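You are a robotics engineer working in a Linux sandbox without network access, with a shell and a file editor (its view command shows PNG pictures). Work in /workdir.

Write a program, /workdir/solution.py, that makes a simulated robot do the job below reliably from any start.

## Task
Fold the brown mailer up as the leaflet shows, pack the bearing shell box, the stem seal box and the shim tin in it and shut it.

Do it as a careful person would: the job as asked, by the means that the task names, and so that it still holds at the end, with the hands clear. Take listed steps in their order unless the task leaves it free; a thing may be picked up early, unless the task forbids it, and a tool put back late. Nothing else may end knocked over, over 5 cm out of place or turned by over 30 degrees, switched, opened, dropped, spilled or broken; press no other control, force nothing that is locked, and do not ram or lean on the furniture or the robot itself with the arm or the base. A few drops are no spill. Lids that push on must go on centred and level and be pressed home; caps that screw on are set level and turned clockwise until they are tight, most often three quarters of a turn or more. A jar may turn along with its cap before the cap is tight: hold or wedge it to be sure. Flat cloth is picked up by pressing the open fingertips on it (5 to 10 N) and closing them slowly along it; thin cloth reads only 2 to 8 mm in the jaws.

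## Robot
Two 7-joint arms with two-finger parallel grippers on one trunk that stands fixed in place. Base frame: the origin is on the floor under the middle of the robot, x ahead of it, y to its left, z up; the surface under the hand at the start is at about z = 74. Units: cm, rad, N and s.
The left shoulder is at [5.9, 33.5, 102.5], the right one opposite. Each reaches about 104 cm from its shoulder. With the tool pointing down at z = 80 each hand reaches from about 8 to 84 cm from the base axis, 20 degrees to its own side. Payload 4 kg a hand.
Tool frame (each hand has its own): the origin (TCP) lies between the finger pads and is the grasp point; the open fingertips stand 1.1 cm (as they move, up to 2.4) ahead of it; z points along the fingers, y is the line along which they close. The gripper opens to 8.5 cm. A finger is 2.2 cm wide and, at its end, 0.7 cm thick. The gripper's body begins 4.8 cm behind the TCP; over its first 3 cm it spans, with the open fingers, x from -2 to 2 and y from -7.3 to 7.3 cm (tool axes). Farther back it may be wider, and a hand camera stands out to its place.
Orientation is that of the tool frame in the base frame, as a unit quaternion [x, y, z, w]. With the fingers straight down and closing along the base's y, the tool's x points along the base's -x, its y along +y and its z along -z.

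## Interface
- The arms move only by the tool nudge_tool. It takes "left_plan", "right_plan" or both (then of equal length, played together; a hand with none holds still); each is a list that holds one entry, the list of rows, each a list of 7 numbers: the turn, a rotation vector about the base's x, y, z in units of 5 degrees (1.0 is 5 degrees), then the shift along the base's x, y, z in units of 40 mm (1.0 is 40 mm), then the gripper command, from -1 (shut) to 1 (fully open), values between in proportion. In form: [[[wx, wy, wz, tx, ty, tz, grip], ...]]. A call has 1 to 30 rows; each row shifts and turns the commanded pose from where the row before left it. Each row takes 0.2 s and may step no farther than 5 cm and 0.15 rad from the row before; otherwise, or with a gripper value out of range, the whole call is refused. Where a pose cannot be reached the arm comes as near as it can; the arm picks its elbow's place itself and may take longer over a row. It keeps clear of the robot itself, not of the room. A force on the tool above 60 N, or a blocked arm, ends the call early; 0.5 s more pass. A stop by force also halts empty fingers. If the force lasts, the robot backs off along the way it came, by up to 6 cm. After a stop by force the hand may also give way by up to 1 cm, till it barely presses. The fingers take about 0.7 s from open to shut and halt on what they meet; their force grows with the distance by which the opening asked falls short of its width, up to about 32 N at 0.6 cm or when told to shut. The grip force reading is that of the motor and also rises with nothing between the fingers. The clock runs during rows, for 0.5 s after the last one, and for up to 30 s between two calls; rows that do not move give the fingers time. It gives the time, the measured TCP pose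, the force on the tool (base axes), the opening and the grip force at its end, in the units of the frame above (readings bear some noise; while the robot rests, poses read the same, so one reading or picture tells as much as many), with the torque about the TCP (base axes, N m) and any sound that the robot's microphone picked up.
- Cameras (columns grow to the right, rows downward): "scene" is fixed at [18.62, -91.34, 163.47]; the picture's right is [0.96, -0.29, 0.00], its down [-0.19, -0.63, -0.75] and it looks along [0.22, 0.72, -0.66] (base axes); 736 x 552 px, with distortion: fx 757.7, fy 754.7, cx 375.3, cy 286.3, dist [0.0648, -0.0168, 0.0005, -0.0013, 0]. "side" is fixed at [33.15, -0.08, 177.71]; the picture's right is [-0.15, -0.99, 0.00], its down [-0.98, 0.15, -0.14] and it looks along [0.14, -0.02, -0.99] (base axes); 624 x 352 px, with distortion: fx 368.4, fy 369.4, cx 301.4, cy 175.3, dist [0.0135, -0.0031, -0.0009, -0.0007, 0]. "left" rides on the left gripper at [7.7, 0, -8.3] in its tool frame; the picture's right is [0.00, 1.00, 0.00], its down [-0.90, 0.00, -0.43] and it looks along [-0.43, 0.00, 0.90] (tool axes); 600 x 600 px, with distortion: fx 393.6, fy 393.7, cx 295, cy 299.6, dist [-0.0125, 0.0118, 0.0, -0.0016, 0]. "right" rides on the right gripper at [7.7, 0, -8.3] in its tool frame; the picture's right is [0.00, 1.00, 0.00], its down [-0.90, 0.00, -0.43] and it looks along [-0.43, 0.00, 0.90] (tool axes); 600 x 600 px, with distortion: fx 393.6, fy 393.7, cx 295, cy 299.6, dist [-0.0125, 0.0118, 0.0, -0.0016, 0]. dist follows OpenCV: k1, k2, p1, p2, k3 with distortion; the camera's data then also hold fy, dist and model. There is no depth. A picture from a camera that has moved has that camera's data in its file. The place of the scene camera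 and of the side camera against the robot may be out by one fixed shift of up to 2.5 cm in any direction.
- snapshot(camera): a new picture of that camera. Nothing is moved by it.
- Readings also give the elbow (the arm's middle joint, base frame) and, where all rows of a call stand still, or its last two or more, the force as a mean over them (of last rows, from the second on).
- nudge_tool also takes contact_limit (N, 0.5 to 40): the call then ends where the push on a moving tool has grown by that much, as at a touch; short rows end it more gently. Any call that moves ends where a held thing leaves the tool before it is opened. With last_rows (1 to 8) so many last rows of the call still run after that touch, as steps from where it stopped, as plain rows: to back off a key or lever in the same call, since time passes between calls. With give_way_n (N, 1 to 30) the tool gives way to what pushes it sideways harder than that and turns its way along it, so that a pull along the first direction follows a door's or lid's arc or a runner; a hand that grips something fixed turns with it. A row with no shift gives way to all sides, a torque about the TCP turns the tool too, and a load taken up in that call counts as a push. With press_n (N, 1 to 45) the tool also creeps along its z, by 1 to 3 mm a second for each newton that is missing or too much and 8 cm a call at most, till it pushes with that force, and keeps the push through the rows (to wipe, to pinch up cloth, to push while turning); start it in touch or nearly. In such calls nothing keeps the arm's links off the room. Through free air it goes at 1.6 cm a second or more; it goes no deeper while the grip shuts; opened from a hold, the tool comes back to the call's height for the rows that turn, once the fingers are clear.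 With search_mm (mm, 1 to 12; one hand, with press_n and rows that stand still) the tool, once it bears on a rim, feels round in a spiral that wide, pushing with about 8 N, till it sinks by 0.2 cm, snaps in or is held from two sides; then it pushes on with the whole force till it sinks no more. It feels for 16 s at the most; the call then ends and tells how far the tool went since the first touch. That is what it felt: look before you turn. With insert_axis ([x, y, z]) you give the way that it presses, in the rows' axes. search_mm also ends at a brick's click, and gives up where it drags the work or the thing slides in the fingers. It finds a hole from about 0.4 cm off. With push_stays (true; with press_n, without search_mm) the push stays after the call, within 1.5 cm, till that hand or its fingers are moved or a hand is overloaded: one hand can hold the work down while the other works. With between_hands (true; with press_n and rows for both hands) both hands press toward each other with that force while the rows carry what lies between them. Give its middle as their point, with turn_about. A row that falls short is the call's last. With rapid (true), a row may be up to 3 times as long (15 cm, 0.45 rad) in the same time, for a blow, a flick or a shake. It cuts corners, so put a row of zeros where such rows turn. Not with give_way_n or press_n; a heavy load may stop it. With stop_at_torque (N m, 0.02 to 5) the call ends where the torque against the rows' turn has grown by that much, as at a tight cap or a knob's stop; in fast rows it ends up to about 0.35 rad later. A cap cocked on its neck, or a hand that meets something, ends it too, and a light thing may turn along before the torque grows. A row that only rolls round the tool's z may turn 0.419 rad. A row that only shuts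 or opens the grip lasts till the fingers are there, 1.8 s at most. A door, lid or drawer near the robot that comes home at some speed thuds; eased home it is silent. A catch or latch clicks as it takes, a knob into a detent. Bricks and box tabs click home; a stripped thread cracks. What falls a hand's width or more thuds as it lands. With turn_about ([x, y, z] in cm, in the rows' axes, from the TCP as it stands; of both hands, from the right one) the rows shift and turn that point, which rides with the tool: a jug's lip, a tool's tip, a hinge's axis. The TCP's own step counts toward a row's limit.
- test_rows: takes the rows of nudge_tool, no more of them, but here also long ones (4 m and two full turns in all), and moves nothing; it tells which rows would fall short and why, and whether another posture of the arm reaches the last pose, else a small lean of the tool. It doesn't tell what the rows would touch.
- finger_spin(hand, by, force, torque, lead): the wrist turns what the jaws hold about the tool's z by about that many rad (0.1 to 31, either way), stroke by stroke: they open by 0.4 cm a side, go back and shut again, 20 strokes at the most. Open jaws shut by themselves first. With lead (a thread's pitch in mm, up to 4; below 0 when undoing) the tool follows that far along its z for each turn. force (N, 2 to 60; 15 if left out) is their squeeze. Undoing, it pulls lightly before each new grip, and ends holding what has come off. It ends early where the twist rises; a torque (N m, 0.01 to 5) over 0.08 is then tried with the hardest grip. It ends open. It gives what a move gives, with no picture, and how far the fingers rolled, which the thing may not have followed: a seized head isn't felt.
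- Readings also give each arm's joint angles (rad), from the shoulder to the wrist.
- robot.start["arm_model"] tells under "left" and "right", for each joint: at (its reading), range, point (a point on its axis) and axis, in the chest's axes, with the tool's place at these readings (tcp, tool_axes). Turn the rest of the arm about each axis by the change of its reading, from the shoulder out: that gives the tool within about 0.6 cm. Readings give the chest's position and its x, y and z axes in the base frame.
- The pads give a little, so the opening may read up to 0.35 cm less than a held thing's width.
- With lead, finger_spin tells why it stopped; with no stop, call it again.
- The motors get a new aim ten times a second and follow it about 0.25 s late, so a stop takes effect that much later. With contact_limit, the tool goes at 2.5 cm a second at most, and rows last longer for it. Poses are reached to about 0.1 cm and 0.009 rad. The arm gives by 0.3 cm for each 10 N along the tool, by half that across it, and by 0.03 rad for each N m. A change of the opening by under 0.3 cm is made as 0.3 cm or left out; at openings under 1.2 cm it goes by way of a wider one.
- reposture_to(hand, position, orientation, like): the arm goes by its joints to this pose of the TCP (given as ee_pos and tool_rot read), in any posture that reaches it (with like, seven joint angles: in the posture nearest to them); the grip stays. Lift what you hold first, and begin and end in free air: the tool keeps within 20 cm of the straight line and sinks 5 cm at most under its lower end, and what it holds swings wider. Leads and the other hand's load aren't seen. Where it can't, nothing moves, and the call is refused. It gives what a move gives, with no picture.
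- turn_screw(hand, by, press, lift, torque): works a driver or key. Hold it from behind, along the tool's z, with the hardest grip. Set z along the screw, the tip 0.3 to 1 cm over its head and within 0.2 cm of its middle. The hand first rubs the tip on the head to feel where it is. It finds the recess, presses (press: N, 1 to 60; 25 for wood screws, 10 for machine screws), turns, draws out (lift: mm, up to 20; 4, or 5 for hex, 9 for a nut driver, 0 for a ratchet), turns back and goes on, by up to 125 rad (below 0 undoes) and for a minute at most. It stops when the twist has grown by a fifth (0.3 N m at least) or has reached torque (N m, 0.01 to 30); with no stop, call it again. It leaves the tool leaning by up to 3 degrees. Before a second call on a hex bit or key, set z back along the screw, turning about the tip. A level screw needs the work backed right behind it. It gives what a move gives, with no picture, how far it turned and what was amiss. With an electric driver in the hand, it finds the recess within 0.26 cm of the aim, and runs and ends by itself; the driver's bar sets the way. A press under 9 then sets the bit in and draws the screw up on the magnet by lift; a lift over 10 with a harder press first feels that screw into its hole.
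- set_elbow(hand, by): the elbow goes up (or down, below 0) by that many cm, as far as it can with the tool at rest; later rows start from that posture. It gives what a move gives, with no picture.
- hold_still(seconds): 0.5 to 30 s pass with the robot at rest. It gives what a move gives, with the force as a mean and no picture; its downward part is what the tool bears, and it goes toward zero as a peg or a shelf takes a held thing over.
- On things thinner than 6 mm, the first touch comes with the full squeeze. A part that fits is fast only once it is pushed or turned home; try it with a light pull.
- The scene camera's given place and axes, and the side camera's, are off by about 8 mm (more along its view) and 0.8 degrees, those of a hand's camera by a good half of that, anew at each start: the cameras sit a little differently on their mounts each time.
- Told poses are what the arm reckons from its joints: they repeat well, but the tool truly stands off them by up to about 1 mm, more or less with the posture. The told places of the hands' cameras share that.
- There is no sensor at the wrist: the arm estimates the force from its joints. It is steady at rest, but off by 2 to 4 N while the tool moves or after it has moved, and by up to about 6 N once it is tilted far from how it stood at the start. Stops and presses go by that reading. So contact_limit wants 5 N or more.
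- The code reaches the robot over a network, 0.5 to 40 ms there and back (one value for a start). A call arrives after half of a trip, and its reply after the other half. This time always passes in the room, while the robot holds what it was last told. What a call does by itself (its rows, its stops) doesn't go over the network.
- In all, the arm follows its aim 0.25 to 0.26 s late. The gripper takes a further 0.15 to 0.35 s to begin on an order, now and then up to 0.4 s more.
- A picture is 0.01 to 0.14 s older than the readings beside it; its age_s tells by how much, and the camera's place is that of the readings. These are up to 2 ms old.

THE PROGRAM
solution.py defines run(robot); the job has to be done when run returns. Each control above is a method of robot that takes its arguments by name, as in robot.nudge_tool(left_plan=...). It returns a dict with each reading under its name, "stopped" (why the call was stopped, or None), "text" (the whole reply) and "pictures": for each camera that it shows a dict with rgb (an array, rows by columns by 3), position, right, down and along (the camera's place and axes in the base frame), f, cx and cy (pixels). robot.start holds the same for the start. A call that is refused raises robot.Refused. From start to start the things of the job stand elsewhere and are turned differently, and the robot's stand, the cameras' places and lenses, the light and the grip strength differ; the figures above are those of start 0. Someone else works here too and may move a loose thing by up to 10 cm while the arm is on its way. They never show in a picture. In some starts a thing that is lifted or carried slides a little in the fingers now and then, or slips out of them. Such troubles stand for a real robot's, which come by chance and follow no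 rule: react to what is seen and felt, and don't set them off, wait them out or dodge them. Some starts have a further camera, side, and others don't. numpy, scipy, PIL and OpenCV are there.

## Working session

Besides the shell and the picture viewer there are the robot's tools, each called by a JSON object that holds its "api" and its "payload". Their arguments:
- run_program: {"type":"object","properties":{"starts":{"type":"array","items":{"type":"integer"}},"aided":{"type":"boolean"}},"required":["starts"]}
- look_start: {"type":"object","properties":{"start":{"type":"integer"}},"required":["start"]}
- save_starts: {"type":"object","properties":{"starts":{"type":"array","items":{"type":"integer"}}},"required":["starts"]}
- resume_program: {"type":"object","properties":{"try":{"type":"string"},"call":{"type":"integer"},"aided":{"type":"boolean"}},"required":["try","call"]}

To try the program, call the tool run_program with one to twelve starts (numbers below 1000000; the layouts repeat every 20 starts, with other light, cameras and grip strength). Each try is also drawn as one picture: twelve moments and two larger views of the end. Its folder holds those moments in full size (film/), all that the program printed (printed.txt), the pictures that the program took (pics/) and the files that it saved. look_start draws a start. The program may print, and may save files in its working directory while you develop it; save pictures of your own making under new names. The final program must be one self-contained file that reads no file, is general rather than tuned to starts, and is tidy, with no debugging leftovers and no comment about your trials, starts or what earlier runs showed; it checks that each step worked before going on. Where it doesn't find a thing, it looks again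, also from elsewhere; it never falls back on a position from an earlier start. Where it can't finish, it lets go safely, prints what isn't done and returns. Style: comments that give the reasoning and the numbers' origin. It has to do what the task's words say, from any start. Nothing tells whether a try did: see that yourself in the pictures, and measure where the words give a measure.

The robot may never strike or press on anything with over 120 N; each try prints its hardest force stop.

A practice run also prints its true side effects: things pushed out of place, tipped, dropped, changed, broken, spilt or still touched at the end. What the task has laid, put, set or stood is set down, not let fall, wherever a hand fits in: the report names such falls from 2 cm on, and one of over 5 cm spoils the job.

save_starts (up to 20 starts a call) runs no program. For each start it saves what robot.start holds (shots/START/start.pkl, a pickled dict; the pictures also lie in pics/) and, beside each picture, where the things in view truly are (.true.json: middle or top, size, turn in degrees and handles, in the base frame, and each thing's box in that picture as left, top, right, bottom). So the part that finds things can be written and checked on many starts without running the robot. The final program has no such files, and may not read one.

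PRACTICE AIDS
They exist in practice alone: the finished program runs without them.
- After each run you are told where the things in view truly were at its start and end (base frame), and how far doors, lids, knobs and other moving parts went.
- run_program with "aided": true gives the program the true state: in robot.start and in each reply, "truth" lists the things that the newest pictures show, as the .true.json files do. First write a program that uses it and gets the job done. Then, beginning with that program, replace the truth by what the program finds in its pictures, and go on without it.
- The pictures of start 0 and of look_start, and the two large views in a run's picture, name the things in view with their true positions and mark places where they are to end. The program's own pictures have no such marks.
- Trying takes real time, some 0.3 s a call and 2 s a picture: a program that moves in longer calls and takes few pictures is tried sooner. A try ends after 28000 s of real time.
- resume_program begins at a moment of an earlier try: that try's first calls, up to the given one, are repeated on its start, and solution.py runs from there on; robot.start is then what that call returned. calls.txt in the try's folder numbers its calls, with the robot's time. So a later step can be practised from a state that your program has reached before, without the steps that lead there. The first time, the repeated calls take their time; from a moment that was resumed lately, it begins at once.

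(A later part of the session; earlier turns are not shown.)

```bash
cd /workdir; sed -n 1,520p solution.py
```

```text
"""Folds the brown mailer, packs the two boxes and the tin in it and shuts it.

The order is the leaflet's: front and back wall, ears, side walls up, side walls rolled in till their
tabs click home, then the packing, the tuck flap and the lid's wings, and last the lid.

Creased card springs back to about 0.58 of the deepest angle at which it was held for a few seconds.
So a panel that has to stand upright by itself is bent to some 145 to 160 degrees. One hand folds while
the other holds the mailer, mostly by its front wall.

Everything is found with the hands' cameras: a model of the mailer, stiff panels on creases, is laid on
the card in the pictures after every step, which gives its place and shows whether the step has held.

Lengths are in cm, angles in degrees and forces in N.
"""
import re
from contextlib import suppress
from functools import partial

import cv2
import numpy as np
from scipy.spatial.transform import Rotation

LEFT, RIGHT = 1, -1              # a hand is named by the sign of y on its side
NAME = {LEFT: 'left', RIGHT: 'right'}
TABLE = 74.0                     # the height of the table's top
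TIP = 2.41                       # the shut fingertips stand this far ahead of the TCP
SHUT, OPEN = 0.0, 8.5            # openings of the jaws
CARD = .3                        # the card's thickness
X, Y, Z = np.eye(3)


class Failed(Exception):
    """A step could not be done or did not hold."""


# -------------------------------------------------------------------- poses and moves

def vec(*v):
    return np.array(v, float)


def sin(deg):
    return np.sin(np.radians(deg))


def cos(deg):
    return np.cos(np.radians(deg))


def turn(axis, deg):
    return Rotation.from_rotvec(np.radians(deg) * np.asarray(axis, float)).as_matrix()


def leaning(lean_x, lean_y):
    return Rotation.from_rotvec(np.radians([-lean_y, lean_x, 0])).as_matrix()


def attitude(yaw, lean_x=0.0, lean_y=0.0):
    """Tool axes of a hand that points down, is turned by yaw (0: its camera faces the robot)
    and then leans its wrist by so many degrees towards +x and +y."""
    return leaning(lean_x, lean_y) @ turn(Z, yaw) @ np.diag([-1.0, 1.0, -1.0])


def attitude_angles(axes, hand):
    """Inverse of attitude(). The wrist's range is a full turn about 130 degrees inwards."""
    up = -axes[:, 2]
    flat = max(np.hypot(up[0], up[1]), 1e-9)
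    lean = np.degrees(np.arctan2(flat, up[2])) * up[:2] / flat
    camera = leaning(*lean).T @ axes[:, 0]
    yaw = np.degrees(np.arctan2(-camera[1], -camera[0]))
    return vec((yaw - 130 * hand + 180) % 360 - 180 + 130 * hand, *lean)


class Pose:
    """Where the shut fingertips are (or would be), the tool's axes and the jaws' opening."""

    def __init__(self, tip, axes, gap=SHUT):
        self.tip, self.axes, self.gap = np.array(tip, float), axes, gap

    def shifted(self, by):
        return Pose(self.tip + by, self.axes, self.gap)

    def backed(self, by):
        return self.shifted(-by * self.axes[:, 2])

    def opened(self, gap):
        return Pose(self.tip, self.axes, gap)

    def turned(self, point, axis, deg):
        rot = turn(axis, deg)
        return Pose(point + rot @ (self.tip - point), rot @ self.axes, self.gap)

    def mirrored(self, hand):
        """Poses are written for the left hand; this gives them for the hand asked."""
        flip = np.diag([1.0, hand, 1.0])
        return Pose(flip @ self.tip, flip @ self.axes @ flip, self.gap)


def pose(x, y, z, yaw=0.0, lean_x=0.0, lean_y=0.0, gap=SHUT):
    return Pose((x, y, z), attitude(yaw, lean_x, lean_y), gap)


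class Frame:
    """A place on the table: origin on the table top, turned by yaw about the vertical."""

    def __init__(self, x, y, yaw, z=TABLE):
        self.origin, self.yaw, self.rot = vec(x, y, z), yaw, turn(Z, yaw)

    def point(self, p):
        return self.origin + np.asarray(p, float) @ self.rot.T

    def local(self, p):
        return (np.asarray(p, float) - self.origin) @ self.rot

    def __call__(self, p, hand=LEFT):
        """A pose that is given in this frame and for the left hand, in the base frame and for that hand."""
        p = p.mirrored(hand)
        return Pose(self.point(p.tip), self.rot @ p.axes, p.gap)


# Corners of the shut fingertips in tool axes: 2.2 by 1.5 cm at the end, 2.7 thick from 0.6 cm up.
TIP_CORNERS = np.array([(x, s * y, z) for x in (-1.1, 1.1) for s in (-1, 1) for y, z in ((.75, 0), (1.35, -.6))])


def touching(point, normal, axes):
    """The pose at which the shut fingertips just touch a card whose middle plane passes through point."""
    return Pose(point + normal * (CARD / 2 + np.max(-TIP_CORNERS @ axes.T @ normal)), axes)


def astride(point, normal, axes, across, stop=None):
    """One finger touches the card at point. The other, which lies from it in the direction across,
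    is opened till its pad is at stop along that direction."""
    corners = np.vstack([TIP_CORNERS, [(-1.1, 0, 0), (1.1, 0, 0)]]) @ axes.T
    finger = corners[corners @ across < .1 + 1.1 * abs(axes[:, 0] @ across)]
    tip = point + normal * (CARD / 2 + np.max(-finger @ normal))
    gap = 0.0 if stop is None else stop - tip @ across
    return Pose(tip + gap / 2 * across, axes, gap).backed(-shortening(gap))


def shortening(gap):
    """The fingers swing on links, so their tips draw back as they open: 1.3 cm when fully open."""
    return 1.3 * (gap / OPEN) ** 2.5


def from_shoulder(hand, point):
    return point - vec(5.9, 33.5 * hand, 102.5)


def bearing(hand, point):
    out = from_shoulder(hand, point)
    return np.degrees(np.arctan2(out[1], out[0]))


def stretch(hand, p):
    """From the shoulder to the wrist, which is 33.4 cm behind the fingertips. By the arm's model this can
    be between 27 and 73 cm."""
    return np.linalg.norm(from_shoulder(hand, p.backed(33.4).tip))


def within_reach(hand, p, limit=70):
    """A pose in free air, drawn towards the shoulder if the arm would have to stretch farther than limit."""
    while stretch(hand, p) > limit:
        p = p.shifted(-turn(Z, bearing(hand, p.tip)) @ X)
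    return p


class Arms:
    """Turns lists of poses into rows for nudge_tool and keeps track of what was commanded."""

    def __init__(self, robot):
        self.robot, self.reply = robot, robot.start
        self.heard = ''
        self.holding = {}        # for a hand that holds something, that thing's width
        self.aim = {hand: self.measured(hand) for hand in NAME}

    def read(self, hand, what):
        return np.array(self.reply[NAME[hand] + '_' + what], float)

    def gap(self, hand):
        return float(self.read(hand, 'finger_gap'))

    def measured(self, hand, gap=None):
        axes = Rotation.from_quat(self.read(hand, 'tool_rot')).as_matrix()
        if gap is None:
            gap = min(OPEN, self.gap(hand)) if self.gap(hand) > .6 else SHUT
        return Pose(self.read(hand, 'ee_pos') + TIP * axes[:, 2], axes, gap)

    def rows(self, plans, step, swing):
        """Cuts the legs between the poses into rows; gives them and the pose that each ends at."""
        rows, ends = {hand: [] for hand in plans}, {hand: [self.aim[hand]] for hand in plans}
        for i in range(max(len(plan) for plan in plans.values())):
            legs = {}
            for hand, plan in plans.items():
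                goal = plan[min(i, len(plan) - 1)]
                start, end = (np.r_[p.tip, attitude_angles(p.axes, hand)] for p in (ends[hand][-1], goal))
                legs[hand] = start, end - start, goal.gap
            count = max(max(np.linalg.norm(d[:3]) / step, np.linalg.norm(d[3:]) / swing) for _, d, _ in legs.values())
            count = max(1, int(np.ceil(count - 1e-6)))
            for hand, (start, change, gap) in legs.items():
                for k in range(1, count + 1):
                    old, new = ends[hand][-1], pose(*(start + change * k / count), gap)
                    spin = Rotation.from_matrix(new.axes @ old.axes.T).as_rotvec()
                    shift = new.backed(TIP).tip - old.backed(TIP).tip
                    grip = np.clip(2 * gap / OPEN - 1, -1, 1)
                    rows[hand].append(np.r_[np.degrees(spin) / 5, shift / 4, grip].tolist())
                    ends[hand].append(new)
        return rows, {hand: poses[1:] for hand, poses in ends.items()}

    def move(self, plans, step=3.0, swing=6.0, **options):
        """Takes each hand through its poses, all in step, at most step cm and swing degrees a row (0.2 s).
        Yaw and lean together turn the tool by up to 1.4 x swing, hence 6 for a row's limit of 0.15 rad.
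        Returns whether the move was cut short by a touch."""
        grazed = 0
        while plans:
            rows, ends = self.rows(plans, step, swing)
            done = min(30, *(len(r) for r in rows.values()))
            try:
                self.reply = self.robot.nudge_tool(
                    **{NAME[hand] + '_plan': [rows[hand][:done]] for hand in plans}, **options)
            except self.robot.Refused as why:
                raise Failed('a move was refused: %s' % why)
            self.heard += ' '.join(re.findall(r'heard: (.*)', self.reply['text']))
            stop = self.reply['stopped'] or ''
            short = re.search(r'out of reach[^(]*?row (\d+)', self.reply['text'])
            for hand in plans:
                self.aim[hand] = ends[hand][done - 1]
                if stop or short or 'press_n' in options:
                    self.aim[hand] = self.measured(hand, self.aim[hand].gap)
            if short:
                # A row or two that graze a joint's limit do no harm; more means that the path is barred.
                done, grazed = int(short.group(1)), grazed + 1
                if grazed > 3:
                    raise Failed('a pose was out of reach')
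            elif 'left the tool' in stop:
                # This is also told of jaws that open after being shut on themselves, so the opening decides.
                self.check_holds()
                row = re.search(r'row (\d+)', stop)
                done = int(row.group(1)) if row else done
            elif stop and 'contact_limit' in options:
                return True
            elif stop:
                raise Failed('a move was stopped: ' + stop)
            plans = {hand: poses[done:] for hand, poses in ends.items() if poses[done:]}
        self.check_holds()
        return False

    def check_holds(self):
        for hand, width in list(self.holding.items()):
            if self.gap(hand) < max(width / 2, width - .6):
                del self.holding[hand]
                raise Failed('the %s hand lost what it held' % NAME[hand])

    def go(self, hand, *poses, **options):
        return self.move({hand: list(poses)}, **options)

    def grip(self, hand, gap):
        """Four rows at rest and the call's last 0.5 s cover the fingers' delay and their travel."""
        self.holding.pop(hand, None)
        self.go(hand, *[self.aim[hand].opened(gap)] * 4)

    def take(self, hand, width):
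        """Shuts the fingers and tells whether they have something of this width between them."""
        self.grip(hand, SHUT)
        if abs(self.gap(hand) - width) < min(.6, width / 2):
            self.holding[hand] = width
        return hand in self.holding

    def press(self, hand, newtons):
        """Bears down and keeps doing so while the other hand works."""
        self.go(hand, *[self.aim[hand]] * 4, press_n=newtons, push_stays=True)

    def wait(self, seconds):
        self.reply = self.robot.hold_still(seconds=seconds)

    def unwind(self, hand, p):
        """Goes to p by the joints: elbow up and out, the wrist wound so that it can turn inwards."""
        try:
            self.reply = self.robot.reposture_to(
                hand=NAME[hand], position=p.backed(TIP).tip.tolist(),
                orientation=Rotation.from_matrix(p.axes).as_quat().tolist(),
                like=[-.35, .45, -.85, 1.5, .35, 1.35, 2.6])
        except self.robot.Refused:
            print('The %s arm keeps the posture that it has.' % NAME[hand])
        self.aim[hand] = self.measured(hand, self.aim[hand].gap)


# -------------------------------------------------------------------- the mailer's model

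# The mailer's own frame has its origin under the floor's middle, x towards the lid and y to the left.
# All its sizes are measured on the flat blank, from crease to crease and along its outline.
HALF_X, HALF_Y = 6.15, 10.32     # the floor's creases
WALL = 6.92                      # from a floor crease to the wall's top
TOP = .69                        # the strip between a side's outer and inner wall


def side(part, hand):
    return NAME[hand] + ' ' + part


def mirrored(outline):
    return outline + [(x, -y) for x, y in reversed(outline)]


def panels():
    """Each panel of the flat blank: its name, the panel that it hangs on, the way out from their
    crease, and its convex outline, which begins on that crease."""
    rim = HALF_X + WALL
    yield 'floor', None, X, mirrored([(-HALF_X, HALF_Y), (HALF_X, HALF_Y)])
    yield 'front', 'floor', -X, mirrored([(-HALF_X, 10), (-rim, 10)])
    yield 'back', 'floor', X, mirrored([(HALF_X, 10), (rim, 10)])
    yield 'lid', 'back', X, mirrored([(rim, 9.2), (25.02, 9.2)])
    yield 'flap', 'lid', X, mirrored([(25.02, 8.75), (29.4, 8.75), (30.8, 8.1), (31.35, 6.7)])
    ear = np.array([(6.5, 10), (6.5, 15.75), (11.3, 15.75), (12.67, 13.3), (12.85, 10)])
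    wing = [(13.3, 9.2), (13.6, 10.5), (14.9, 12.5), (16.5, 13.9), (18.4, 15.22), (22.3, 15.22), (24.45, 9.2)]

    def strip(y, length, half, half_end):
        return [(half, y), (half_end, y + length), (-half_end, y + length), (-half, y)]

    for hand in NAME:
        for name, parent, outline in (
                ('front ear', 'front', ear * (-1, 1)), ('back ear', 'back', ear), ('wing', 'lid', wing),
                ('outer', 'floor', strip(HALF_Y, WALL, 6.3, 6.3)),
                ('top', side('outer', hand), strip(HALF_Y + WALL, TOP, 6, 6)),
                ('inner', side('top', hand), strip(HALF_Y + WALL + TOP, 6.76, 5.87, 5.58))):
            yield side(name, hand), parent, hand * Y, np.array(outline) * (1, hand)


class Blank:
    """The mailer as stiff panels on creases. A state is x, y, yaw and then the creases' angles."""

    def __init__(self):
        self.names, parents, outward, outlines = zip(*panels())
        self.creases = self.names[1:]
        self.parents = [self.names.index(p) for p in parents[1:]]
        self.axes = np.cross(outward[1:], Z)
        outlines = [np.c_[o, np.full(len(o), CARD / 2)] for o in outlines]
        self.hinges = np.array([o[0] for o in outlines[1:]])
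        self.corners = self.both_faces(outlines)
        self.cuts = np.cumsum([len(o) for o in outlines])[:-1]
        # Points a centimetre apart along every edge, each with a neighbour that gives the edge's direction.
        marks, ahead = [], []
        for outline in outlines:
            steps = [(a + (b - a) * (k + .5) / n, (b - a) / np.linalg.norm(b - a))
                     for a, b in zip(outline, np.roll(outline, -1, 0))
                     for n in [int(round(np.linalg.norm(b - a)))] for k in range(n)]
            marks.append(np.array([p for p, _ in steps]))
            ahead.append(np.array([p + .2 * d for p, d in steps]))
        self.marks, self.ahead = self.both_faces(marks), self.both_faces(ahead)

    @staticmethod
    def both_faces(points):
        panel = np.repeat(np.arange(len(points)), [len(p) for p in points])
        return panel, np.vstack(points)[:, None] + np.array([-Z, Z]) * CARD / 2

    def placed(self, state, *sets):
        """Where sets of the flat blank's points are in the base frame when it is folded to this state."""
        rots, shifts = [turn(Z, state[2])], [vec(*state[:2], TABLE)]
        folds = Rotation.from_rotvec(self.axes * np.radians(state[3:])[:, None]).as_matrix()
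        for parent, hinge, fold in zip(self.parents, self.hinges, folds):
            rots.append(rots[parent] @ fold)
            shifts.append(shifts[parent] + rots[parent] @ (hinge - fold @ hinge))
        rots, shifts = np.array(rots), np.array(shifts)
        return [points @ rots[panel].transpose(0, 2, 1) + shifts[panel, None] for panel, points in sets]

    def cover(self, pixels, shape, scale=1):
        """The mask of the mailer whose corners lie at these pixels, in a picture made smaller by scale."""
        mask = np.zeros(shape, np.uint8)
        for corners in np.split(((pixels + .5) / scale - .5) * 16, self.cuts):
            cv2.fillConvexPoly(mask, cv2.convexHull(corners.reshape(-1, 2).astype(np.int32)), 1, shift=4)
        return mask


# -------------------------------------------------------------------- pictures

def cuboid(*ranges):
    return np.array(np.meshgrid(*ranges)).reshape(3, -1).T


def sample(picture, pixels):
    """The picture's values between its pixels; NaN outside."""
    u, v = np.moveaxis(pixels.astype(np.float32), -1, 0)
    return cv2.remap(picture, u, v, cv2.INTER_LINEAR, borderValue=np.nan)


# What a hand hides, in its tool axes from the shut fingertips: fingers, links, body with camera, wrist.
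HAND_PARTS = [cuboid((-1.4, 1.4), (-3.3, 3.3), (.3, -6)), cuboid((-2.2, 2.2), (-7, 7), (-5, -12)),
              cuboid((-6.5, 10), (-4.8, 4.8), (-10.5, -21)), cuboid((-5, 5), (-5, 5), (-20, -38))]


class View:
    """A picture of a hand's camera. mount is that camera's error on its hand: a turn in degrees and a
    shift in cm, in its own axes; all views of a camera share the one array."""
    SCALE = 4                    # coarse searches work on pictures that are smaller by this much

    def __init__(self, picture, mount, own, other):
        # The blur and the 4 counts keep the grain of dark pixels from passing for colour.
        self.rgb = cv2.GaussianBlur(picture['rgb'].astype(np.float32), (0, 0), .8) + 4
        self.position = np.array(picture['position'], float)
        self.axes = np.array([picture[axis] for axis in ('right', 'down', 'along')], float)
        self.focal, self.centre = vec(picture['f'], picture['fy']), vec(picture['cx'], picture['cy'])
        self.dist, self.mount, self.own, self.other = np.array(picture['dist'], float), mount, own, other
        self.hidden = self.bright = self.paints = self.tan = self.votes = None

    def camera(self):
        axes = Rotation.from_rotvec(np.radians(self.mount[:3])).as_matrix().T @ self.axes
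        return self.position + self.mount[3:] @ self.axes, axes

    def project(self, points):
        position, axes = self.camera()
        q = (points - position) @ axes.T
        p = q[..., :2] / np.maximum(q[..., 2:], 1)
        k1, k2, p1, p2, _ = self.dist
        r2 = np.minimum((p ** 2).sum(-1, keepdims=True), 2)
        tangential = 2 * p * np.clip(p @ vec(p2, p1), -.01, .01)[..., None] + r2 * vec(p2, p1)
        return (p * (1 + k1 * r2 + k2 * r2 ** 2) + tangential) * self.focal + self.centre

    def develop(self, white):
        """Sorts the pixels by their colour against that of the table, which takes out the camera's cast.
        The black fingers and the other hand tell nothing about what is behind them."""
        colour = np.log(self.rgb / white)
        hidden = (colour.max(2) < np.log(.2)).astype(np.uint8)
        pads = cuboid((-1.3, 1.3), (-1.2 - self.own.gap / 2, 1.2 + self.own.gap / 2), (.4, -5))
        for hand, parts in ((self.own, [pads] * (self.own.gap < 1)), (self.other, HAND_PARTS)):
            for part in parts:
                corners = hand.tip + part @ hand.axes.T
                if ((corners - self.position) @ self.axes[2]).min() > 2:
                    cv2.fillConvexPoly(hidden, cv2.convexHull(self.project(corners).astype(np.int32)), 1)
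        # Table, floor and card, lit or shaded, lie on the line warm = 0.65 x sunny; the paints lie off it.
        # An overexposed channel is taken to be the brightest, and red is then raised to that line as far
        # as card goes along it (sunny 0.3); else a white label would look blue, and bright card yellow.
        full = self.rgb > 250
        red, green, blue = np.moveaxis(np.where(full, colour.max(2, keepdims=True), colour), -1, 0)
        red = np.where(full[..., :2].any(2), np.maximum(red, green + .65 * np.clip(green - blue, 0, .3)), red)
        warm, sunny = red - green, green - blue
        self.hidden, self.bright = hidden > 0, green
        self.paints = {name: np.clip((off - .12) / .15, 0, 1) * ~self.hidden for name, off in (
            ('red', np.minimum(warm - .7 * sunny, warm)),
            ('yellow', np.minimum(sunny - 1.8 * warm - .08, 4 * warm + .3)),
            ('blue', np.minimum(-warm - sunny, -2 * sunny)))}
        # Card has log(red / blue) of 0.42 and more, the table 0, its chipped edge and the floor under 0.3.
        unknown = self.hidden | (sum(self.paints.values()) > .5)
        unknown = cv2.dilate(unknown.astype(np.uint8), np.ones((3, 3))) > 0
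        self.tan = np.where(unknown, np.nan, np.clip(red - blue, 0, .5)).astype(np.float32)
        votes = np.where(unknown, 0, np.clip((red - blue - .32) / .06, -1, 1)).astype(np.float32)
        self.votes = cv2.resize(votes, None, fx=1 / self.SCALE, fy=1 / self.SCALE, interpolation=cv2.INTER_AREA)
        return self


def climb(score, state, steps, degrees):
    """Shifts and turns (so many degrees for each cm) a state that begins with x, y, yaw while its score grows."""
    best = score(state)
    for step in steps:
        moves = np.eye(3, len(state)) * vec(step, step, degrees * step)[:, None]
        for _ in range(10):
            value, trial = max(((score(state + m), state + m) for m in (*moves, *-moves)), key=lambda t: t[0])
            if value <= best:
                break
            best, state = value, trial
    return best, state


class Fit:
    """Lays the model of the mailer on the card that some views show."""

    def __init__(self, blank, views):
        self.blank, self.views = blank, views

    def overlap(self, state):
        """Card pixels less other pixels that the model covers."""
        corners, = self.blank.placed(state, self.blank.corners)
        return sum(float((v.votes * self.blank.cover(v.project(corners), v.votes.shape, v.SCALE)).sum())
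                   for v in self.views)

    def slide(self, state, steps=(3, 1.5, .7, .3)):
        return climb(self.overlap, state, steps, 3)

    def anywhere(self, state):
        """The best place for the mailer in this shape, from a grid over all that the hands can reach."""
        grid = [np.r_[place, state[3:]] for place in cuboid(range(34, 65, 6), range(-28, 29, 8), range(-45, 46, 15))]
        return max((self.slide(s) for s in sorted(grid, key=self.overlap)[-3:]), key=lambda t: t[0])[1]

    def swing(self, state, index, expected):
        """Tries a crease at all angles. Where the views don't tell, it stays as expected."""
        trials = [np.r_[state[:index], angle, state[index + 1:]] for angle in (expected, *range(0, 101, 10))]
        return max(trials, key=lambda s: self.overlap(s) - .25 * abs(s[index] - expected))

    def rim(self, view, state, reach):
        """The marks on the model's outline for which the picture has an edge of card within reach pixels:
        their numbers, faces, outward normals and edges, and how many marks were in plain view."""
        blank = self.blank
        corners, marks, ahead = map(view.project, blank.placed(state, blank.corners, blank.marks, blank.ahead))
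        along = (ahead - marks).mean(1)
        normal = along[:, ::-1] * (1, -1) / np.maximum(np.linalg.norm(along, axis=1, keepdims=True), 1e-6)
        middles = np.array([c.mean((0, 1)) for c in np.split(corners, blank.cuts)])[blank.marks[0]]
        normal *= np.where(((marks.mean(1) - middles) * normal).sum(1) < 0, -1, 1)[:, None]
        # Of the card's two faces, the one that reaches farther out in the picture makes the outline.
        face = (marks * normal[:, None]).sum(2).argmax(1)
        at = marks[np.arange(len(face)), face]
        covered = blank.cover(corners, view.tan.shape).astype(np.float32)
        free = sample(covered, at[:, None] + normal[:, None] * vec(2, 4, 6)[:, None]).max(1) < .3
        # An edge is a step from card to table along the normal, each side averaged over 3 pixels.
        offsets = np.arange(-reach - 3, reach + 3.1, .5)
        profile = sample(view.tan, at[:, None] + normal[:, None] * offsets[:, None])
        mean = np.lib.stride_tricks.sliding_window_view(profile, 6, axis=1).mean(2)
        inner, outer, offsets = mean[:, :-7], mean[:, 7:], offsets[6:-6]
        plain = free & np.isfinite((inner - outer)[:, len(offsets) // 2])
        step = np.where((inner > .3) & (outer < .32), np.nan_to_num(inner - outer), 0)
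        best = (step * (1 - .4 * abs(offsets) / reach)).argmax(1)
        peak = step[np.arange(len(best)), best]
        weight = np.maximum(step - .6 * peak[:, None], 0) * (abs(offsets - offsets[best, None]) <= 2) + 1e-9
        edge = at + normal * ((weight @ offsets) / weight.sum(1))[:, None]
        good = np.flatnonzero(plain & (peak > .17))
        return good, face[good], normal[good], edge[good], plain.sum()

    def refine(self, state, prior, spread, mounts=()):
        """Gauss-Newton on the distances between outline and edges, with the state drawn towards prior.
        Mounts that are given are corrected too. Returns the state and the share of the outline that fits."""
        count = len(state)
        values, prior = np.r_[state, np.ravel(mounts)], np.r_[prior, np.zeros(6 * len(mounts))]
        # A hand's camera sits off its told place by about 0.5 degrees and 0.5 cm.
```

```bash
cd /workdir; sed -n 521,1060p solution.py
```

```text
        spread = np.r_[spread, np.tile([.6] * 3 + [.5] * 3, len(mounts))]

        def misses(values, rims):
            for mount, part in zip(mounts, values[count:].reshape(-1, 6)):
                mount[:] = part
            marks, = self.blank.placed(values[:count], self.blank.marks)
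            return np.concatenate([((view.project(marks[good, face]) - edge) * normal).sum(1)
                                   for view, (good, face, normal, edge, _) in zip(self.views, rims)])

        for reach in (14, 10, 7, 5, 4, 3, 3):
            rims = [self.rim(view, values[:count], reach) for view in self.views]
            miss = misses(values, rims)
            slopes = np.array([misses(values + d, rims) - miss for d in np.eye(len(values)) * .01]).T / .01
            change = np.zeros(len(values))
            for _ in range(4):
                # Neighbouring marks err alike, so each counts as if it were good to only 2 pixels.
                weight = 1 / (1 + ((miss + slopes @ change) / (reach / 3)) ** 2) / 2 ** 2
                change = np.linalg.solve(slopes.T * weight @ slopes + np.diag(spread ** -2.0),
                                         (prior - values) / spread ** 2 - slopes.T @ (weight * miss))
            values = values + change
        miss = misses(values, rims)
        return values[:count], (abs(miss) < 1.5).sum() / max(sum(r[4] for r in rims), 40)


def on_table(view, picture, xs, ys, height=0.0):
    """A picture of the view seen from above, with a row for each x; NaN where the table is not in view."""
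    points = np.stack(np.broadcast_arrays(xs[:, None], ys, TABLE + height), -1)
    position, axes = view.camera()
    values = sample(picture.astype(np.float32), view.project(points))
    return np.where((points - position) @ axes[2] > 10, values, np.nan)


def table_edge(views):
    """The x of the table's near edge: where the dark floor most often gives way to the bright top."""
    xs, steps = np.arange(12, 60, .1), 0
    for view in views:
        bright = np.where(view.tan < .32, view.bright, np.where(view.bright < -.7, -.7, np.nan))
        bright = on_table(view, bright, xs, np.arange(-60., 60))
        step = np.where(bright[6:] > -.45, np.clip(bright[6:] - bright[:-6], 0, .6), 0)
        steps = steps + np.nansum(step, 1)
    near = np.maximum(steps - .6 * steps.max(), 0) * (abs(np.arange(len(steps)) - steps.argmax()) < 8)
    return near @ xs[3:-3] / near.sum()


class Item:
    """A thing to pack: its paint and size, its place in the mailer, and how the hand leans and how far
    from its middle it takes it."""

    def __init__(self, name, paint, size, slot, lean, offset=0.0):
        self.name, self.paint, self.size = name, paint, vec(*size)
        self.slot, self.lean, self.offset = slot, lean, offset
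        self.round = size[0] == size[1]
        self.radius = size[0] / 2 if self.round else np.hypot(*size[:2]) / 2
        self.corners = cuboid((-.5, .5), (-.5, .5), (0, 1)) * size
        if self.round:
            # The tin's lid is its upper half, and wider than the rest.
            self.corners = size * np.array([(cos(a) / 2, sin(a) / 2, z) for a in range(0, 360, 18) for z in (.5, 1)])
        self.at = None           # where it was last seen

    def evidence(self, view, around):
        """For the part of the picture near that point: its corner, how much each pixel is painted like
        this thing, and its vote. The boxes' labels are white, so what outshines the table counts too, and
        in the mailer whatever is not card."""
        reach = view.project(around + cuboid((-8, 8), (-8, 8), (0, 2)))
        low, high = np.clip([reach.min(0), reach.max(0)], 0, view.tan.shape[::-1]).astype(int)
        part = np.s_[low[1]:high[1], low[0]:high[0]]
        paint, bright, tan = view.paints[self.paint][part], view.bright[part], view.tan[part]
        ground = bright[np.isfinite(tan)]
        if paint.sum() < 30 or not ground.size:
            return None
        label = tan < .36
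        if around[2] == TABLE:
            label = np.clip((bright - np.percentile(ground, 60) - .1) / .1, 0, 1) * (tan < .25)
        votes = np.maximum(paint, .7 * label * (not self.round)) - .25
        return view, low, paint, np.where(view.hidden[part], 0, votes)

    def covered(self, state, view, low, picture):
        """The sum of a picture's values within the thing's outline, and that outline's area."""
        outline = cv2.convexHull(((view.project(Frame(*state).point(self.corners)) - low) * 16).astype(np.int32))
        mask = cv2.fillConvexPoly(np.zeros(picture.shape, np.uint8), outline, 1, shift=4)
        return picture[mask > 0].sum(), cv2.contourArea(outline) / 16 ** 2

    def fit(self, views, around):
        """Lays the thing's outline on what the views show near that point; None if too little of it shows."""
        seen = [e for e in (self.evidence(view, around) for view in views) if e]

        def score(state):
            return sum(self.covered(state, view, low, votes)[0] for view, low, _, votes in seen)

        yaws, degrees = ([0], 0) if self.round else ([0, 45, 90, 135], 10)
        rough = [climb(score, vec(*around[:2], yaw, around[2]), (1, .5), degrees) for yaw in yaws]
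        _, state = climb(score, max(rough, key=lambda t: t[0])[1], (.5, .25, .12, .06), degrees)
        shares = [np.divide(*self.covered(state, view, low, paint)) for view, low, paint, _ in seen]
        return Frame(*state) if max(shares, default=0) > .15 else None


MAP = np.arange(15., 120), np.arange(-75., 76)      # the x and y of the table's map, a cell for each cm
CELLS = np.stack(np.broadcast_arrays(MAP[0][:, None], MAP[1], TABLE), -1)


def table_map(views, test, edge):
    """The cells that pass the test in a third of the views that show them, without specks and small holes."""
    shown = np.array([on_table(view, np.where(view.hidden, np.nan, test(view)), *MAP) for view in views])
    passed = (3 * np.nansum(shown, 0) > np.isfinite(shown).sum(0)) & (CELLS[..., 0] > edge)
    passed = cv2.morphologyEx(passed.astype(np.uint8), cv2.MORPH_OPEN, np.ones((3, 3)))
    return cv2.morphologyEx(passed, cv2.MORPH_CLOSE, np.ones((9, 9)))


class Sight:
    """What the hands' cameras have shown: the mailer, its creases, the things to pack and the table."""

    def __init__(self, robot, arms):
        self.robot, self.arms, self.blank = robot, arms, Blank()
        self.mounts, self.whites = {hand: np.zeros(6) for hand in NAME}, {}
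        self.box = self.edge = self.bare = self.top = None
        self.angles = dict.fromkeys(self.blank.creases, 0.0)
        self.gathered = []
        # The boxes go to the far corners, the hand leaning away from the lid; the lid's wings leave them
        # 8.8 cm to either side. That is 7 cm between them, too little for the tin and both fingers, so the
        # tin is held short of its middle and set down where one finger is in front of the shorter box.
        self.items = [Item('bearing shell box', 'red', (8.5, 4.6, 1.7), (1.2, -6), -15),
                      Item('stem seal box', 'blue', (7, 5, 1.7), (2.1, 5.8), -15),
                      Item('shim tin', 'yellow', (5.3, 5.3, 1.6), (-2.1, .35), -5, offset=.8)]

    def snapshot(self, hand):
        picture = self.robot.snapshot(camera=NAME[hand])['pictures'][NAME[hand]]
        return View(picture, self.mounts[hand], self.arms.measured(hand), self.arms.measured(-hand))

    def view(self, hand):
        return self.snapshot(hand).develop(self.whites[hand])

    def state(self, **angles):
        return np.r_[self.box.origin[:2], self.box.yaw, [*{**self.angles, **angles}.values()]]

    def adopt(self, state, creases=()):
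        self.box = Frame(*state[:3])
        self.angles.update({c: angle for c, angle in zip(self.blank.creases, state[3:]) if c in creases})

    def gather(self):
        self.gathered.append({hand: self.snapshot(hand) for hand in NAME})

    def surveyed(self):
        return [view.develop(self.whites[hand]) for pair in self.gathered for hand, view in pair.items()]

    def find_blank(self):
        """Takes each camera's white from the table and finds the flat blank roughly; tells whether it has.
        Whatever a camera's cast, the table is the bluest of the large, bright things that it shows above
        the fingers: by log(red / blue), floor and leaflet are 0.12 warmer. It is a third of them at least."""
        for hand in NAME:
            pixels = np.vstack([pair[hand].rgb[:340:4, ::4].reshape(-1, 3) for pair in self.gathered])
            pixels = pixels[pixels[:, 1] > .7 * np.percentile(pixels[:, 1], 90)]
            tan = np.log(pixels[:, 0] / pixels[:, 2])
            self.whites[hand] = np.median(pixels[abs(tan - np.percentile(tan, 15)) < .06], 0)
        fit = Fit(self.blank, self.surveyed())
        state = fit.anywhere(np.zeros(3 + len(self.angles)))
        # Nearly all the card in view is the blank; the rest is the leaflet's drawings.
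        found = fit.overlap(state) > .5 * sum(np.maximum(view.votes, 0).sum() for view in fit.views)
        if found:
            self.adopt(state)
        return found

    def calibrate(self):
        """Fits the flat blank and both cameras' mounts to all the views gathered; tells whether they agree."""
        fit, state = Fit(self.blank, self.surveyed()), self.state()
        state, share = fit.refine(state, state, np.r_[10, 10, 20, [.3] * len(self.angles)], list(self.mounts.values()))
        self.adopt(state)
        self.edge = table_edge(fit.views)
        self.bare = table_map(fit.views, lambda v: (v.tan < .12) & (v.bright > -.4), self.edge)
        self.top = table_map(fit.views, lambda v: (v.tan < .12) & (v.bright > -.4) | (v.tan > .36), self.edge)
        for item in self.items:
            self.locate(item, fit.views)
        return share > .7

    def follow(self, hands, expected):
        """Finds the mailer anew, and tells whether the model fits. expected names the creases that
        were worked on and where they should now be."""
        fit = Fit(self.blank, [self.view(hand) for hand in hands])
        hoped = self.state(**expected)

        def settle(state, creases):
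            # A crease that is left alone keeps its angle to within some 3 degrees.
            free = [3 + self.blank.creases.index(crease) for crease in creases]
            for index in free:
                state = fit.swing(state, index, hoped[index])
            _, state = fit.slide(state, (1.5, .7, .3))
            spread = np.r_[10, 10, 20, [3.0] * len(self.angles)]
            spread[free] = 10
            state, share = fit.refine(state, state, spread)
            return share, state, creases

        _, near = max(fit.slide(hoped), fit.slide(self.state()), key=lambda t: t[0])
        share, state, creases = settle(near, expected)
        if share < .65:
            # Either the mailer is far from where it was, or some other crease has given way.
            others = settle(fit.anywhere(state), expected), settle(state, self.blank.creases)
            share, state, creases = max((share + .05, state, creases), *others, key=lambda t: t[0])
        if share > .5:
            self.adopt(state, creases)
        return share > .5

    def locate(self, item, views):
        """Looks for the thing where most of its paint lies on the table; tells whether it is there."""
        paint = np.nansum([on_table(view, view.paints[item.paint], *MAP, 1.2) for view in views], 0)
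        paint = cv2.blur(paint, (5, 5)) * cv2.erode(self.top, np.ones((3, 3)))
        if item.at:
            # It may have been moved by 10 cm; paint that is farther off has to be much plainer to count.
            paint *= np.interp(np.linalg.norm(CELLS - item.at.origin, axis=2), (12, 30), (1, .2))
        around = CELLS.reshape(-1, 3)[paint.argmax()]
        at = item.fit(views, around + CARD * Z * self.inside(around)) if paint.max() > .08 else None
        item.at = at or item.at
        return at is not None

    def inside(self, point):
        return bool((abs(self.box.local(point)[:2]) < (HALF_X, HALF_Y)).all())

    def bare_spots(self):
        """Places with 6 cm of bare table around them, well short of the leaflet behind the blank."""
        return CELLS[(cv2.erode(self.bare, np.ones((13, 13))) > 0) & (CELLS[..., 0] < self.box.origin[0] + 25)]

    def spot(self, item, *hands):
        views = [self.view(hand) for hand in hands]
        found = self.locate(item, views)
        return found

    def in_hand(self, item, hand):
        """The thing's paint as it shows between the fingers; NaN where it is too dark to tell."""
        view = self.view(hand)
        return np.where(view.hidden, np.nan, view.paints[item.paint])[200:, 150:450]

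    def has_slid(self, item, hand, before):
        """The camera rides with the fingers, so what they hold fast keeps its place in the picture.
        Shifting shadows change up to a fifth of the paint; a slide of a centimetre changes over a third."""
        now = self.in_hand(item, hand)
        return np.nansum(np.minimum(before, now)) < .65 * np.nansum(np.maximum(before, now))


# -------------------------------------------------------------------- where the fingers meet the card

def way(angle):
    """The direction in the x-z plane at this angle above +x."""
    return vec(cos(angle), 0, sin(angle))


def distance_to(p, x_range, half_y):
    return np.hypot(max(x_range[0] - p[0], p[0] - x_range[1], 0), max(abs(p[1]) - half_y, 0))


def room_at_lid(p):
    """How far a thing at p, in the mailer's frame, is from being too near the open lid and its wings:
    the camera of a hand that leans juts out by 13.5 cm."""
    return distance_to(p, (6, 8), 15.3) - 13.5


def front_hold(y, lean, angle):
    """The fingers on both faces of the front wall, which stands at this angle, down to half its height."""
    return pose(-HALF_X, y, 3.5, 90, 0, lean).turned(vec(-HALF_X, 0, CARD / 2), Y, angle - 90)


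def tipped(hold, edge, tilt):
    """The left hand's hold when it has tipped the mailer towards itself about the line y = edge."""
    return hold.turned(vec(0, edge, 0), X, -tilt)


def on_back_ear(tilt, angle):
    """The pinch on the left back ear while the blank is tipped about its right edge by tilt and the
    back wall stands at angle. The ear's own crease is bent so that the hand keeps off the table."""
    along, camera = -vec(sin(25), cos(25), 0), vec(cos(25), -sin(25), 0)
    grasp = Pose((9.8, 11.7, CARD / 2), np.c_[camera, np.cross(along, camera), along])
    flex = np.interp(angle, (0, 50, 90, 120, 155), (0, 15, 0, -10, -36))
    return (grasp.turned(vec(0, 10, CARD / 2), X, flex).turned(vec(HALF_X, 0, CARD / 2), Y, -angle)
            .turned(vec(0, -25, 0), X, tilt))


def on_side_wall(slant, wall, roll, lean=0.0, outer=None, out=4.0):
    """One finger touches the left inner wall, out cm from its crease, when the outer wall stands at wall
    and the two creases of its top add up to roll. The other finger is opened to y = outer. The wrist
    leans outwards by lean, and by slant away from the lid."""
    def across(angle):
        return vec(0, cos(angle), sin(angle))

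    axes, normal = attitude(0, -slant, lean), across(wall + roll - 90)
    point = vec(slant / 8 - 1.6, HALF_Y, CARD / 2) + WALL * across(wall) + TOP * across(wall + roll / 2)
    point += out * across(wall + roll)
    finger = touching(point, normal, axes)
    if wall + roll > 180:
        # Past level the card slopes away under the finger, and it is the pad's lower edge that bears.
        finger = Pose(point + normal * CARD / 2 + 1.1 * sin(slant) * Z, axes)
    gap = 0 if outer is None else outer - finger.tip[1]
    return finger.shifted(gap / 2 * Y).backed(-shortening(gap)).opened(gap)


def on_rolled_wall(z, gap=SHUT, y=10.05):
    """The jaws astride the left double wall, whose middle is at y = 10.05, with their tips at height z."""
    return pose(1.5, y, z, 0, -25, 0, gap)


class Hold:
    """A way to take a thing: the width between the jaws and the hand's pose in the thing's frame."""

    def __init__(self, frame, width, lean, offset):
        self.frame, self.width = frame, width
        # A hand that reaches far out leans so much that its tips' corners need 0.9 cm above the table.
        far = lean < -20
        self.pose = pose(-offset, 0, .9 if far else .35, 0, lean, gap=min(width + 2.4, OPEN))
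        self.pose = self.pose.backed(-shortening(width) * far)

    def at(self, frame=None, height=0.0):
        return (frame or self.frame)(self.pose).shifted(height * Z)


def holds_on(item, hand, far=False):
    """The ways in which the hand can take the item, the least turn of the wrist first. Far ones lean
    the hand by 35 degrees, which gains some 15 cm of reach but is no hold for packing."""
    (x, y, _), ahead = item.at.origin, bearing(hand, item.at.origin)
    if far:
        sides = [(t, w) for t, w in ((0, item.size[1]), (90, item.size[0])) if w < OPEN - 1]
        turns = [(0 if item.round else (item.at.yaw + t - ahead + 90) % 180 - 90, w) for t, w in sides]
        # At a pinch the jaws may come somewhat askew, and turn the thing as they shut.
        holds = [Hold(Frame(x, y, ahead + part * t), w, -35, 0)
                 for part in (1, .6) for t, w in sorted(turns, key=lambda t: abs(t[0]))]
    else:
        # The wrist is wound to turn inwards only. Turned right round, the hand leans away from the robot,
        # which serves for a thing that lies very near.
        turns = (20, 90, 160) if item.round else np.arange((hand * (item.at.yaw - ahead) + 5) % 180 - 5, 265, 180)
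        holds = [Hold(Frame(x, y, ahead + hand * t), item.size[1], item.lean, item.offset) for t in turns]
    return [h for h in holds if all(28 < stretch(hand, h.at(height=z)) < 71.5 for z in (0, 6))]


# -------------------------------------------------------------------- the job

CARRY = 2.8                      # things are carried low, yet clear of the others, which are 1.7 cm high
ROOM = 2.0                       # the hand is so wide that it can be only this far off the mailer's middle


class Job:
    def __init__(self, robot):
        self.arms = Arms(robot)
        self.sight = Sight(robot, self.arms)
        self.items = self.sight.items
        self.goal = self.station = self.back_hand = self.flat_route = self.route = None      # see plan()
        self.holder = None       # the hand that has the mailer, and the pose at which it may let go
        self.astray = None       # a thing that may not be where it was last seen
        self.latched = set()     # the sides whose tabs are home

    @property
    def box(self):
        return self.sight.box

    @property
    def angles(self):
        return self.sight.angles

    # ---------------------------------------------------------------- looking and planning

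    def rest(self, hand):
        """Beside the mailer and above its open lid, with the whole of it in the camera's view."""
        x, y = self.box.origin[:2] if self.box else (0, 0)
        return pose(max(x - 7, 36), y + 20 * hand, TABLE + 27, 0, 0, 22 * hand)

    def clear(self, *hands):
        self.arms.move({hand: [self.rest(hand)] for hand in hands or NAME})

    def look(self, *hands, **expected):
        """Finds the mailer from the hands' rest places or, failing that, from farther ahead."""
        hands = hands or tuple(NAME)
        self.clear(*hands)
        if not self.sight.follow(hands, expected):
            self.look_ahead(*hands, **expected)

    def look_ahead(self, *hands, **expected):
        self.arms.move({hand: [self.rest(hand).shifted(12 * X)] for hand in hands})
        seen = self.sight.follow(hands, expected)
        self.clear(*hands)
        if not seen:
            raise Failed('the mailer does not look as it should')

    def lookouts(self):
        """Brings both hands in turn to where they see the table's near half, its far half and its ends."""
        y = self.box.origin[1] if self.box else 0
        for p in (pose(36, 22, TABLE + 28, 0, 5), pose(56, 28, TABLE + 28, 0, -20),
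                  pose(46, 28, TABLE + 28, 0, -5, -20)):
            self.arms.move({hand: [p.mirrored(hand).shifted(y * Y)] for hand in NAME})
            yield

    def survey(self):
        """Finds the blank, the table's edge and the things. Seeing the blank also with the cameras turned
        by a quarter tells their mounts' errors apart from its own place."""
        arms, sight = self.arms, self.sight
        sight.gathered = []
        for hand in NAME:
            arms.unwind(hand, pose(46, 24 * hand, TABLE + 28))
        for _ in self.lookouts():
            sight.gather()
            if len(sight.gathered) > 1 and sight.find_blank():
                break
        else:
            raise Failed('the blank is nowhere to be seen')
        middle = Frame(*self.box.origin[:2], 0)
        arms.move({hand: [middle(pose(0, 17, 22, 90), hand)] for hand in NAME})
        sight.gather()
        self.clear()
        sight.gather()
        if not sight.calibrate() or not all(item.at for item in self.items):
            raise Failed('not all of them were seen')
        self.plan()

    def find(self, item):
        """Looks for a thing that is not where it was, with both hands and from several places."""
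        self.clear()
        found = self.sight.spot(item, *NAME) or any(self.sight.spot(item, *NAME) for _ in self.lookouts())
        self.clear()
        if not found:
            raise Failed('the %s is nowhere to be seen' % item.name)

    def overhang_missing(self):
        """How much nearer the blank must come for a fingertip (2.2 cm) to get under its front wall."""
        return self.box.point((-HALF_X - WALL, 4 * np.sign(self.box.yaw), 0))[0] - (self.sight.edge - 2.2)

    def plan(self):
        """Chooses the hand that raises the back wall and the station, the nearest place at which both hands
        reach all their poses for that; then the goal, square and between the arms, where the rest is done."""
        x, y, yaw = *self.box.origin[:2], self.box.yaw
        dragged = x - max(self.overhang_missing(), 0)
        arc = [on_back_ear(20, 0).backed(9).shifted(8 * Z)] + [on_back_ear(0, a) for a in range(50, 156, 15)]
        hold = front_hold(3, 0, 81)
        options = []
        for hand in NAME:
            for place in cuboid((dragged, x + 2), (y, np.clip(y, -12, 4), -4), hand * np.arange(-4, 36, 2)):
                station = Frame(*place)
                reach = [stretch(hand, station(p, hand)) for p in arc]
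                # The holder needs no margin: it stands still, while the wall's arc draws the mailer along.
                reach += [stretch(-hand, p) + 4 for p in (
                    Frame(dragged, y, yaw)(hold, -hand), station(hold, -hand), station(tipped(hold, 25, 20), -hand))]
                miss = max(32 - min(reach), max(reach) - 70, 0)
                options.append((10 * miss + abs(place - (dragged, y, yaw)).sum(), hand, *place))
        _, self.back_hand, *place = min(options)
        self.station = Frame(*place)
        self.goal = Frame(max(45, self.sight.edge + 9), np.clip(y, -8, 2), 0)
        # The places that the blank sweeps, first lying flat and then with the back wall up. Bending that
        # wall draws the mailer about 2 cm nearer and turns it by up to 9 degrees.
        marks = vec(x, y, yaw), vec(dragged, y, yaw), vec(*place)
        self.flat_route = [Frame(*p) for a, b in zip(marks, marks[1:]) for p in np.linspace(a, b, 6)]
        self.route = [Frame(*p) for drift in (vec(0, 0, 3 * self.back_hand), vec(-2, 0, -9 * self.back_hand))
                      for p in np.linspace(marks[2] + drift, vec(*self.goal.origin[:2], 0), 6)]

    # ---------------------------------------------------------------- the three things

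    def hand_for(self, point):
        return LEFT if point[1] > self.box.origin[1] else RIGHT

    def pick(self, item, far=False):
        """Looks from 17 and from 6 cm above the thing, and takes it once it stays where it was seen."""
        arms, hand = self.arms, self.hand_for(item.at.origin)
        height, self.astray = 17, item
        for _ in range(8):
            holds = holds_on(item, hand, far)
            if not holds:
                break
            hold, before = holds[0], item.at
            arms.go(hand, within_reach(hand, hold.at(height=height)))
            if not self.sight.spot(item, hand):
                break
            moved = np.linalg.norm(item.at.origin - before.origin)
            if self.latched and moved > 3 and room_at_lid(self.box.local(item.at.origin)) < 0:
                raise Failed('the %s has been moved too near the mailer' % item.name)
            if height > 6 or moved > .8:
                height = 6
                continue
            twist = 0 if item.round else (item.at.yaw - before.yaw + 90) % 180 - 90
            hold.frame = Frame(*item.at.origin[:2], hold.frame.yaw + twist)
            arms.go(hand, hold.at(height=5), hold.at(height=2))
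            if not arms.go(hand, hold.at(), step=.5, contact_limit=8) and arms.take(hand, hold.width):
                return hand, hold
            arms.grip(hand, hold.pose.gap)
            arms.go(hand, arms.aim[hand].shifted(5 * Z))
            height = 17
        raise Failed('the %s could not be taken' % item.name)

    def carry(self, hand, *poses):
        self.arms.go(hand, *[p.opened(SHUT) for p in poses], step=2.5)

    def set_down(self, hand, hold, at, room):
        """Lowers the thing till it bears, and opens by room only if that is at the height of its place.
        The force reading wanders while the arm moves, so a touch that comes early is tried once more;
        if it comes again, the thing may lie on one of the others, but no higher."""
        arms = self.arms
        for allowed in (1, 2.2):
            arms.go(hand, hold.at(at, -.1).opened(SHUT), step=.5, contact_limit=8)
            if arms.aim[hand].tip[2] < hold.at(at).tip[2] + allowed:
                return arms.grip(hand, min(hold.width + room, OPEN))
            self.carry(hand, arms.aim[hand].shifted(Z))
        raise Failed('something is in the way')

    def room_at(self, item, point):
        """How far the thing would be, at that point, from being in the way of the blank (its side walls, its
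        length with the ears, that with the back wall up) or too near the open lid."""
        room = min([distance_to(f.local(point), (-6.3, 6.3), 25) for f in self.flat_route + self.route] +
                   [distance_to(f.local(point), (-13.1, 31.4), 15.8) + 1 for f in self.flat_route] +
                   [distance_to(f.local(point), (-7, 8), 15.8) for f in self.route] + [99]) - item.radius
        return min(room - 1, room_at_lid(self.goal.local(point)))

    def make_room(self, item):
        """Moves a thing to the nearest good spot if it is in the way of the folding or too far for packing."""
        if self.astray is item:
            self.find(item)
        at = item.at.origin
        hand = self.hand_for(at)
        far = not holds_on(item, hand)
        if self.sight.inside(at) or not far and (self.latched or self.room_at(item, at) > 0):
            return
        spots = []
        for point in self.sight.bare_spots():
            reach = np.linalg.norm(from_shoulder(hand, point)[:2])
            apart = min(np.linalg.norm(point - other.at.origin) for other in self.items if other is not item)
            if self.hand_for(point) == hand and 38 + 14 * far < reach < 66 and apart > 10:
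                spots.append((min(self.room_at(item, point), 1.5) - .02 * np.linalg.norm(point - at), *point[:2]))
        if not spots:
            return
        _, x, y = max(spots)
        to = Frame(x, y, bearing(hand, vec(x, y, TABLE)) + 20 * hand * (not far))
        hand, hold = self.pick(item, far)
        self.carry(hand, hold.at(height=CARRY), hold.at(to, CARRY))
        self.set_down(hand, hold, to, 2.4)
        self.arms.go(hand, hold.at(to, 3), within_reach(hand, hold.at(to, 12)))
        item.at = to
        if not self.sight.spot(item, hand):
            raise Failed('the %s is not where it was put' % item.name)
        self.astray = None
        self.clear(hand)

    def place(self, x, y, height=0.0):
        """A frame at this point of the mailer's own, and square to it."""
        return Frame(*self.box.point((x, y, 0))[:2], self.box.yaw, TABLE + height)

    def give_way(self, item):
        """Has the mailer stand square at its goal, or as far beside it as it must to leave the hand room
        at a thing that has come to lie near it."""
        p = self.goal.local(item.at.origin)
        shift = min((s for s in range(-18, 19) if room_at_lid(p - s * Y) > 0), key=abs, default=0)
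        to = Frame(*self.goal.point(shift * Y)[:2], 0)
```

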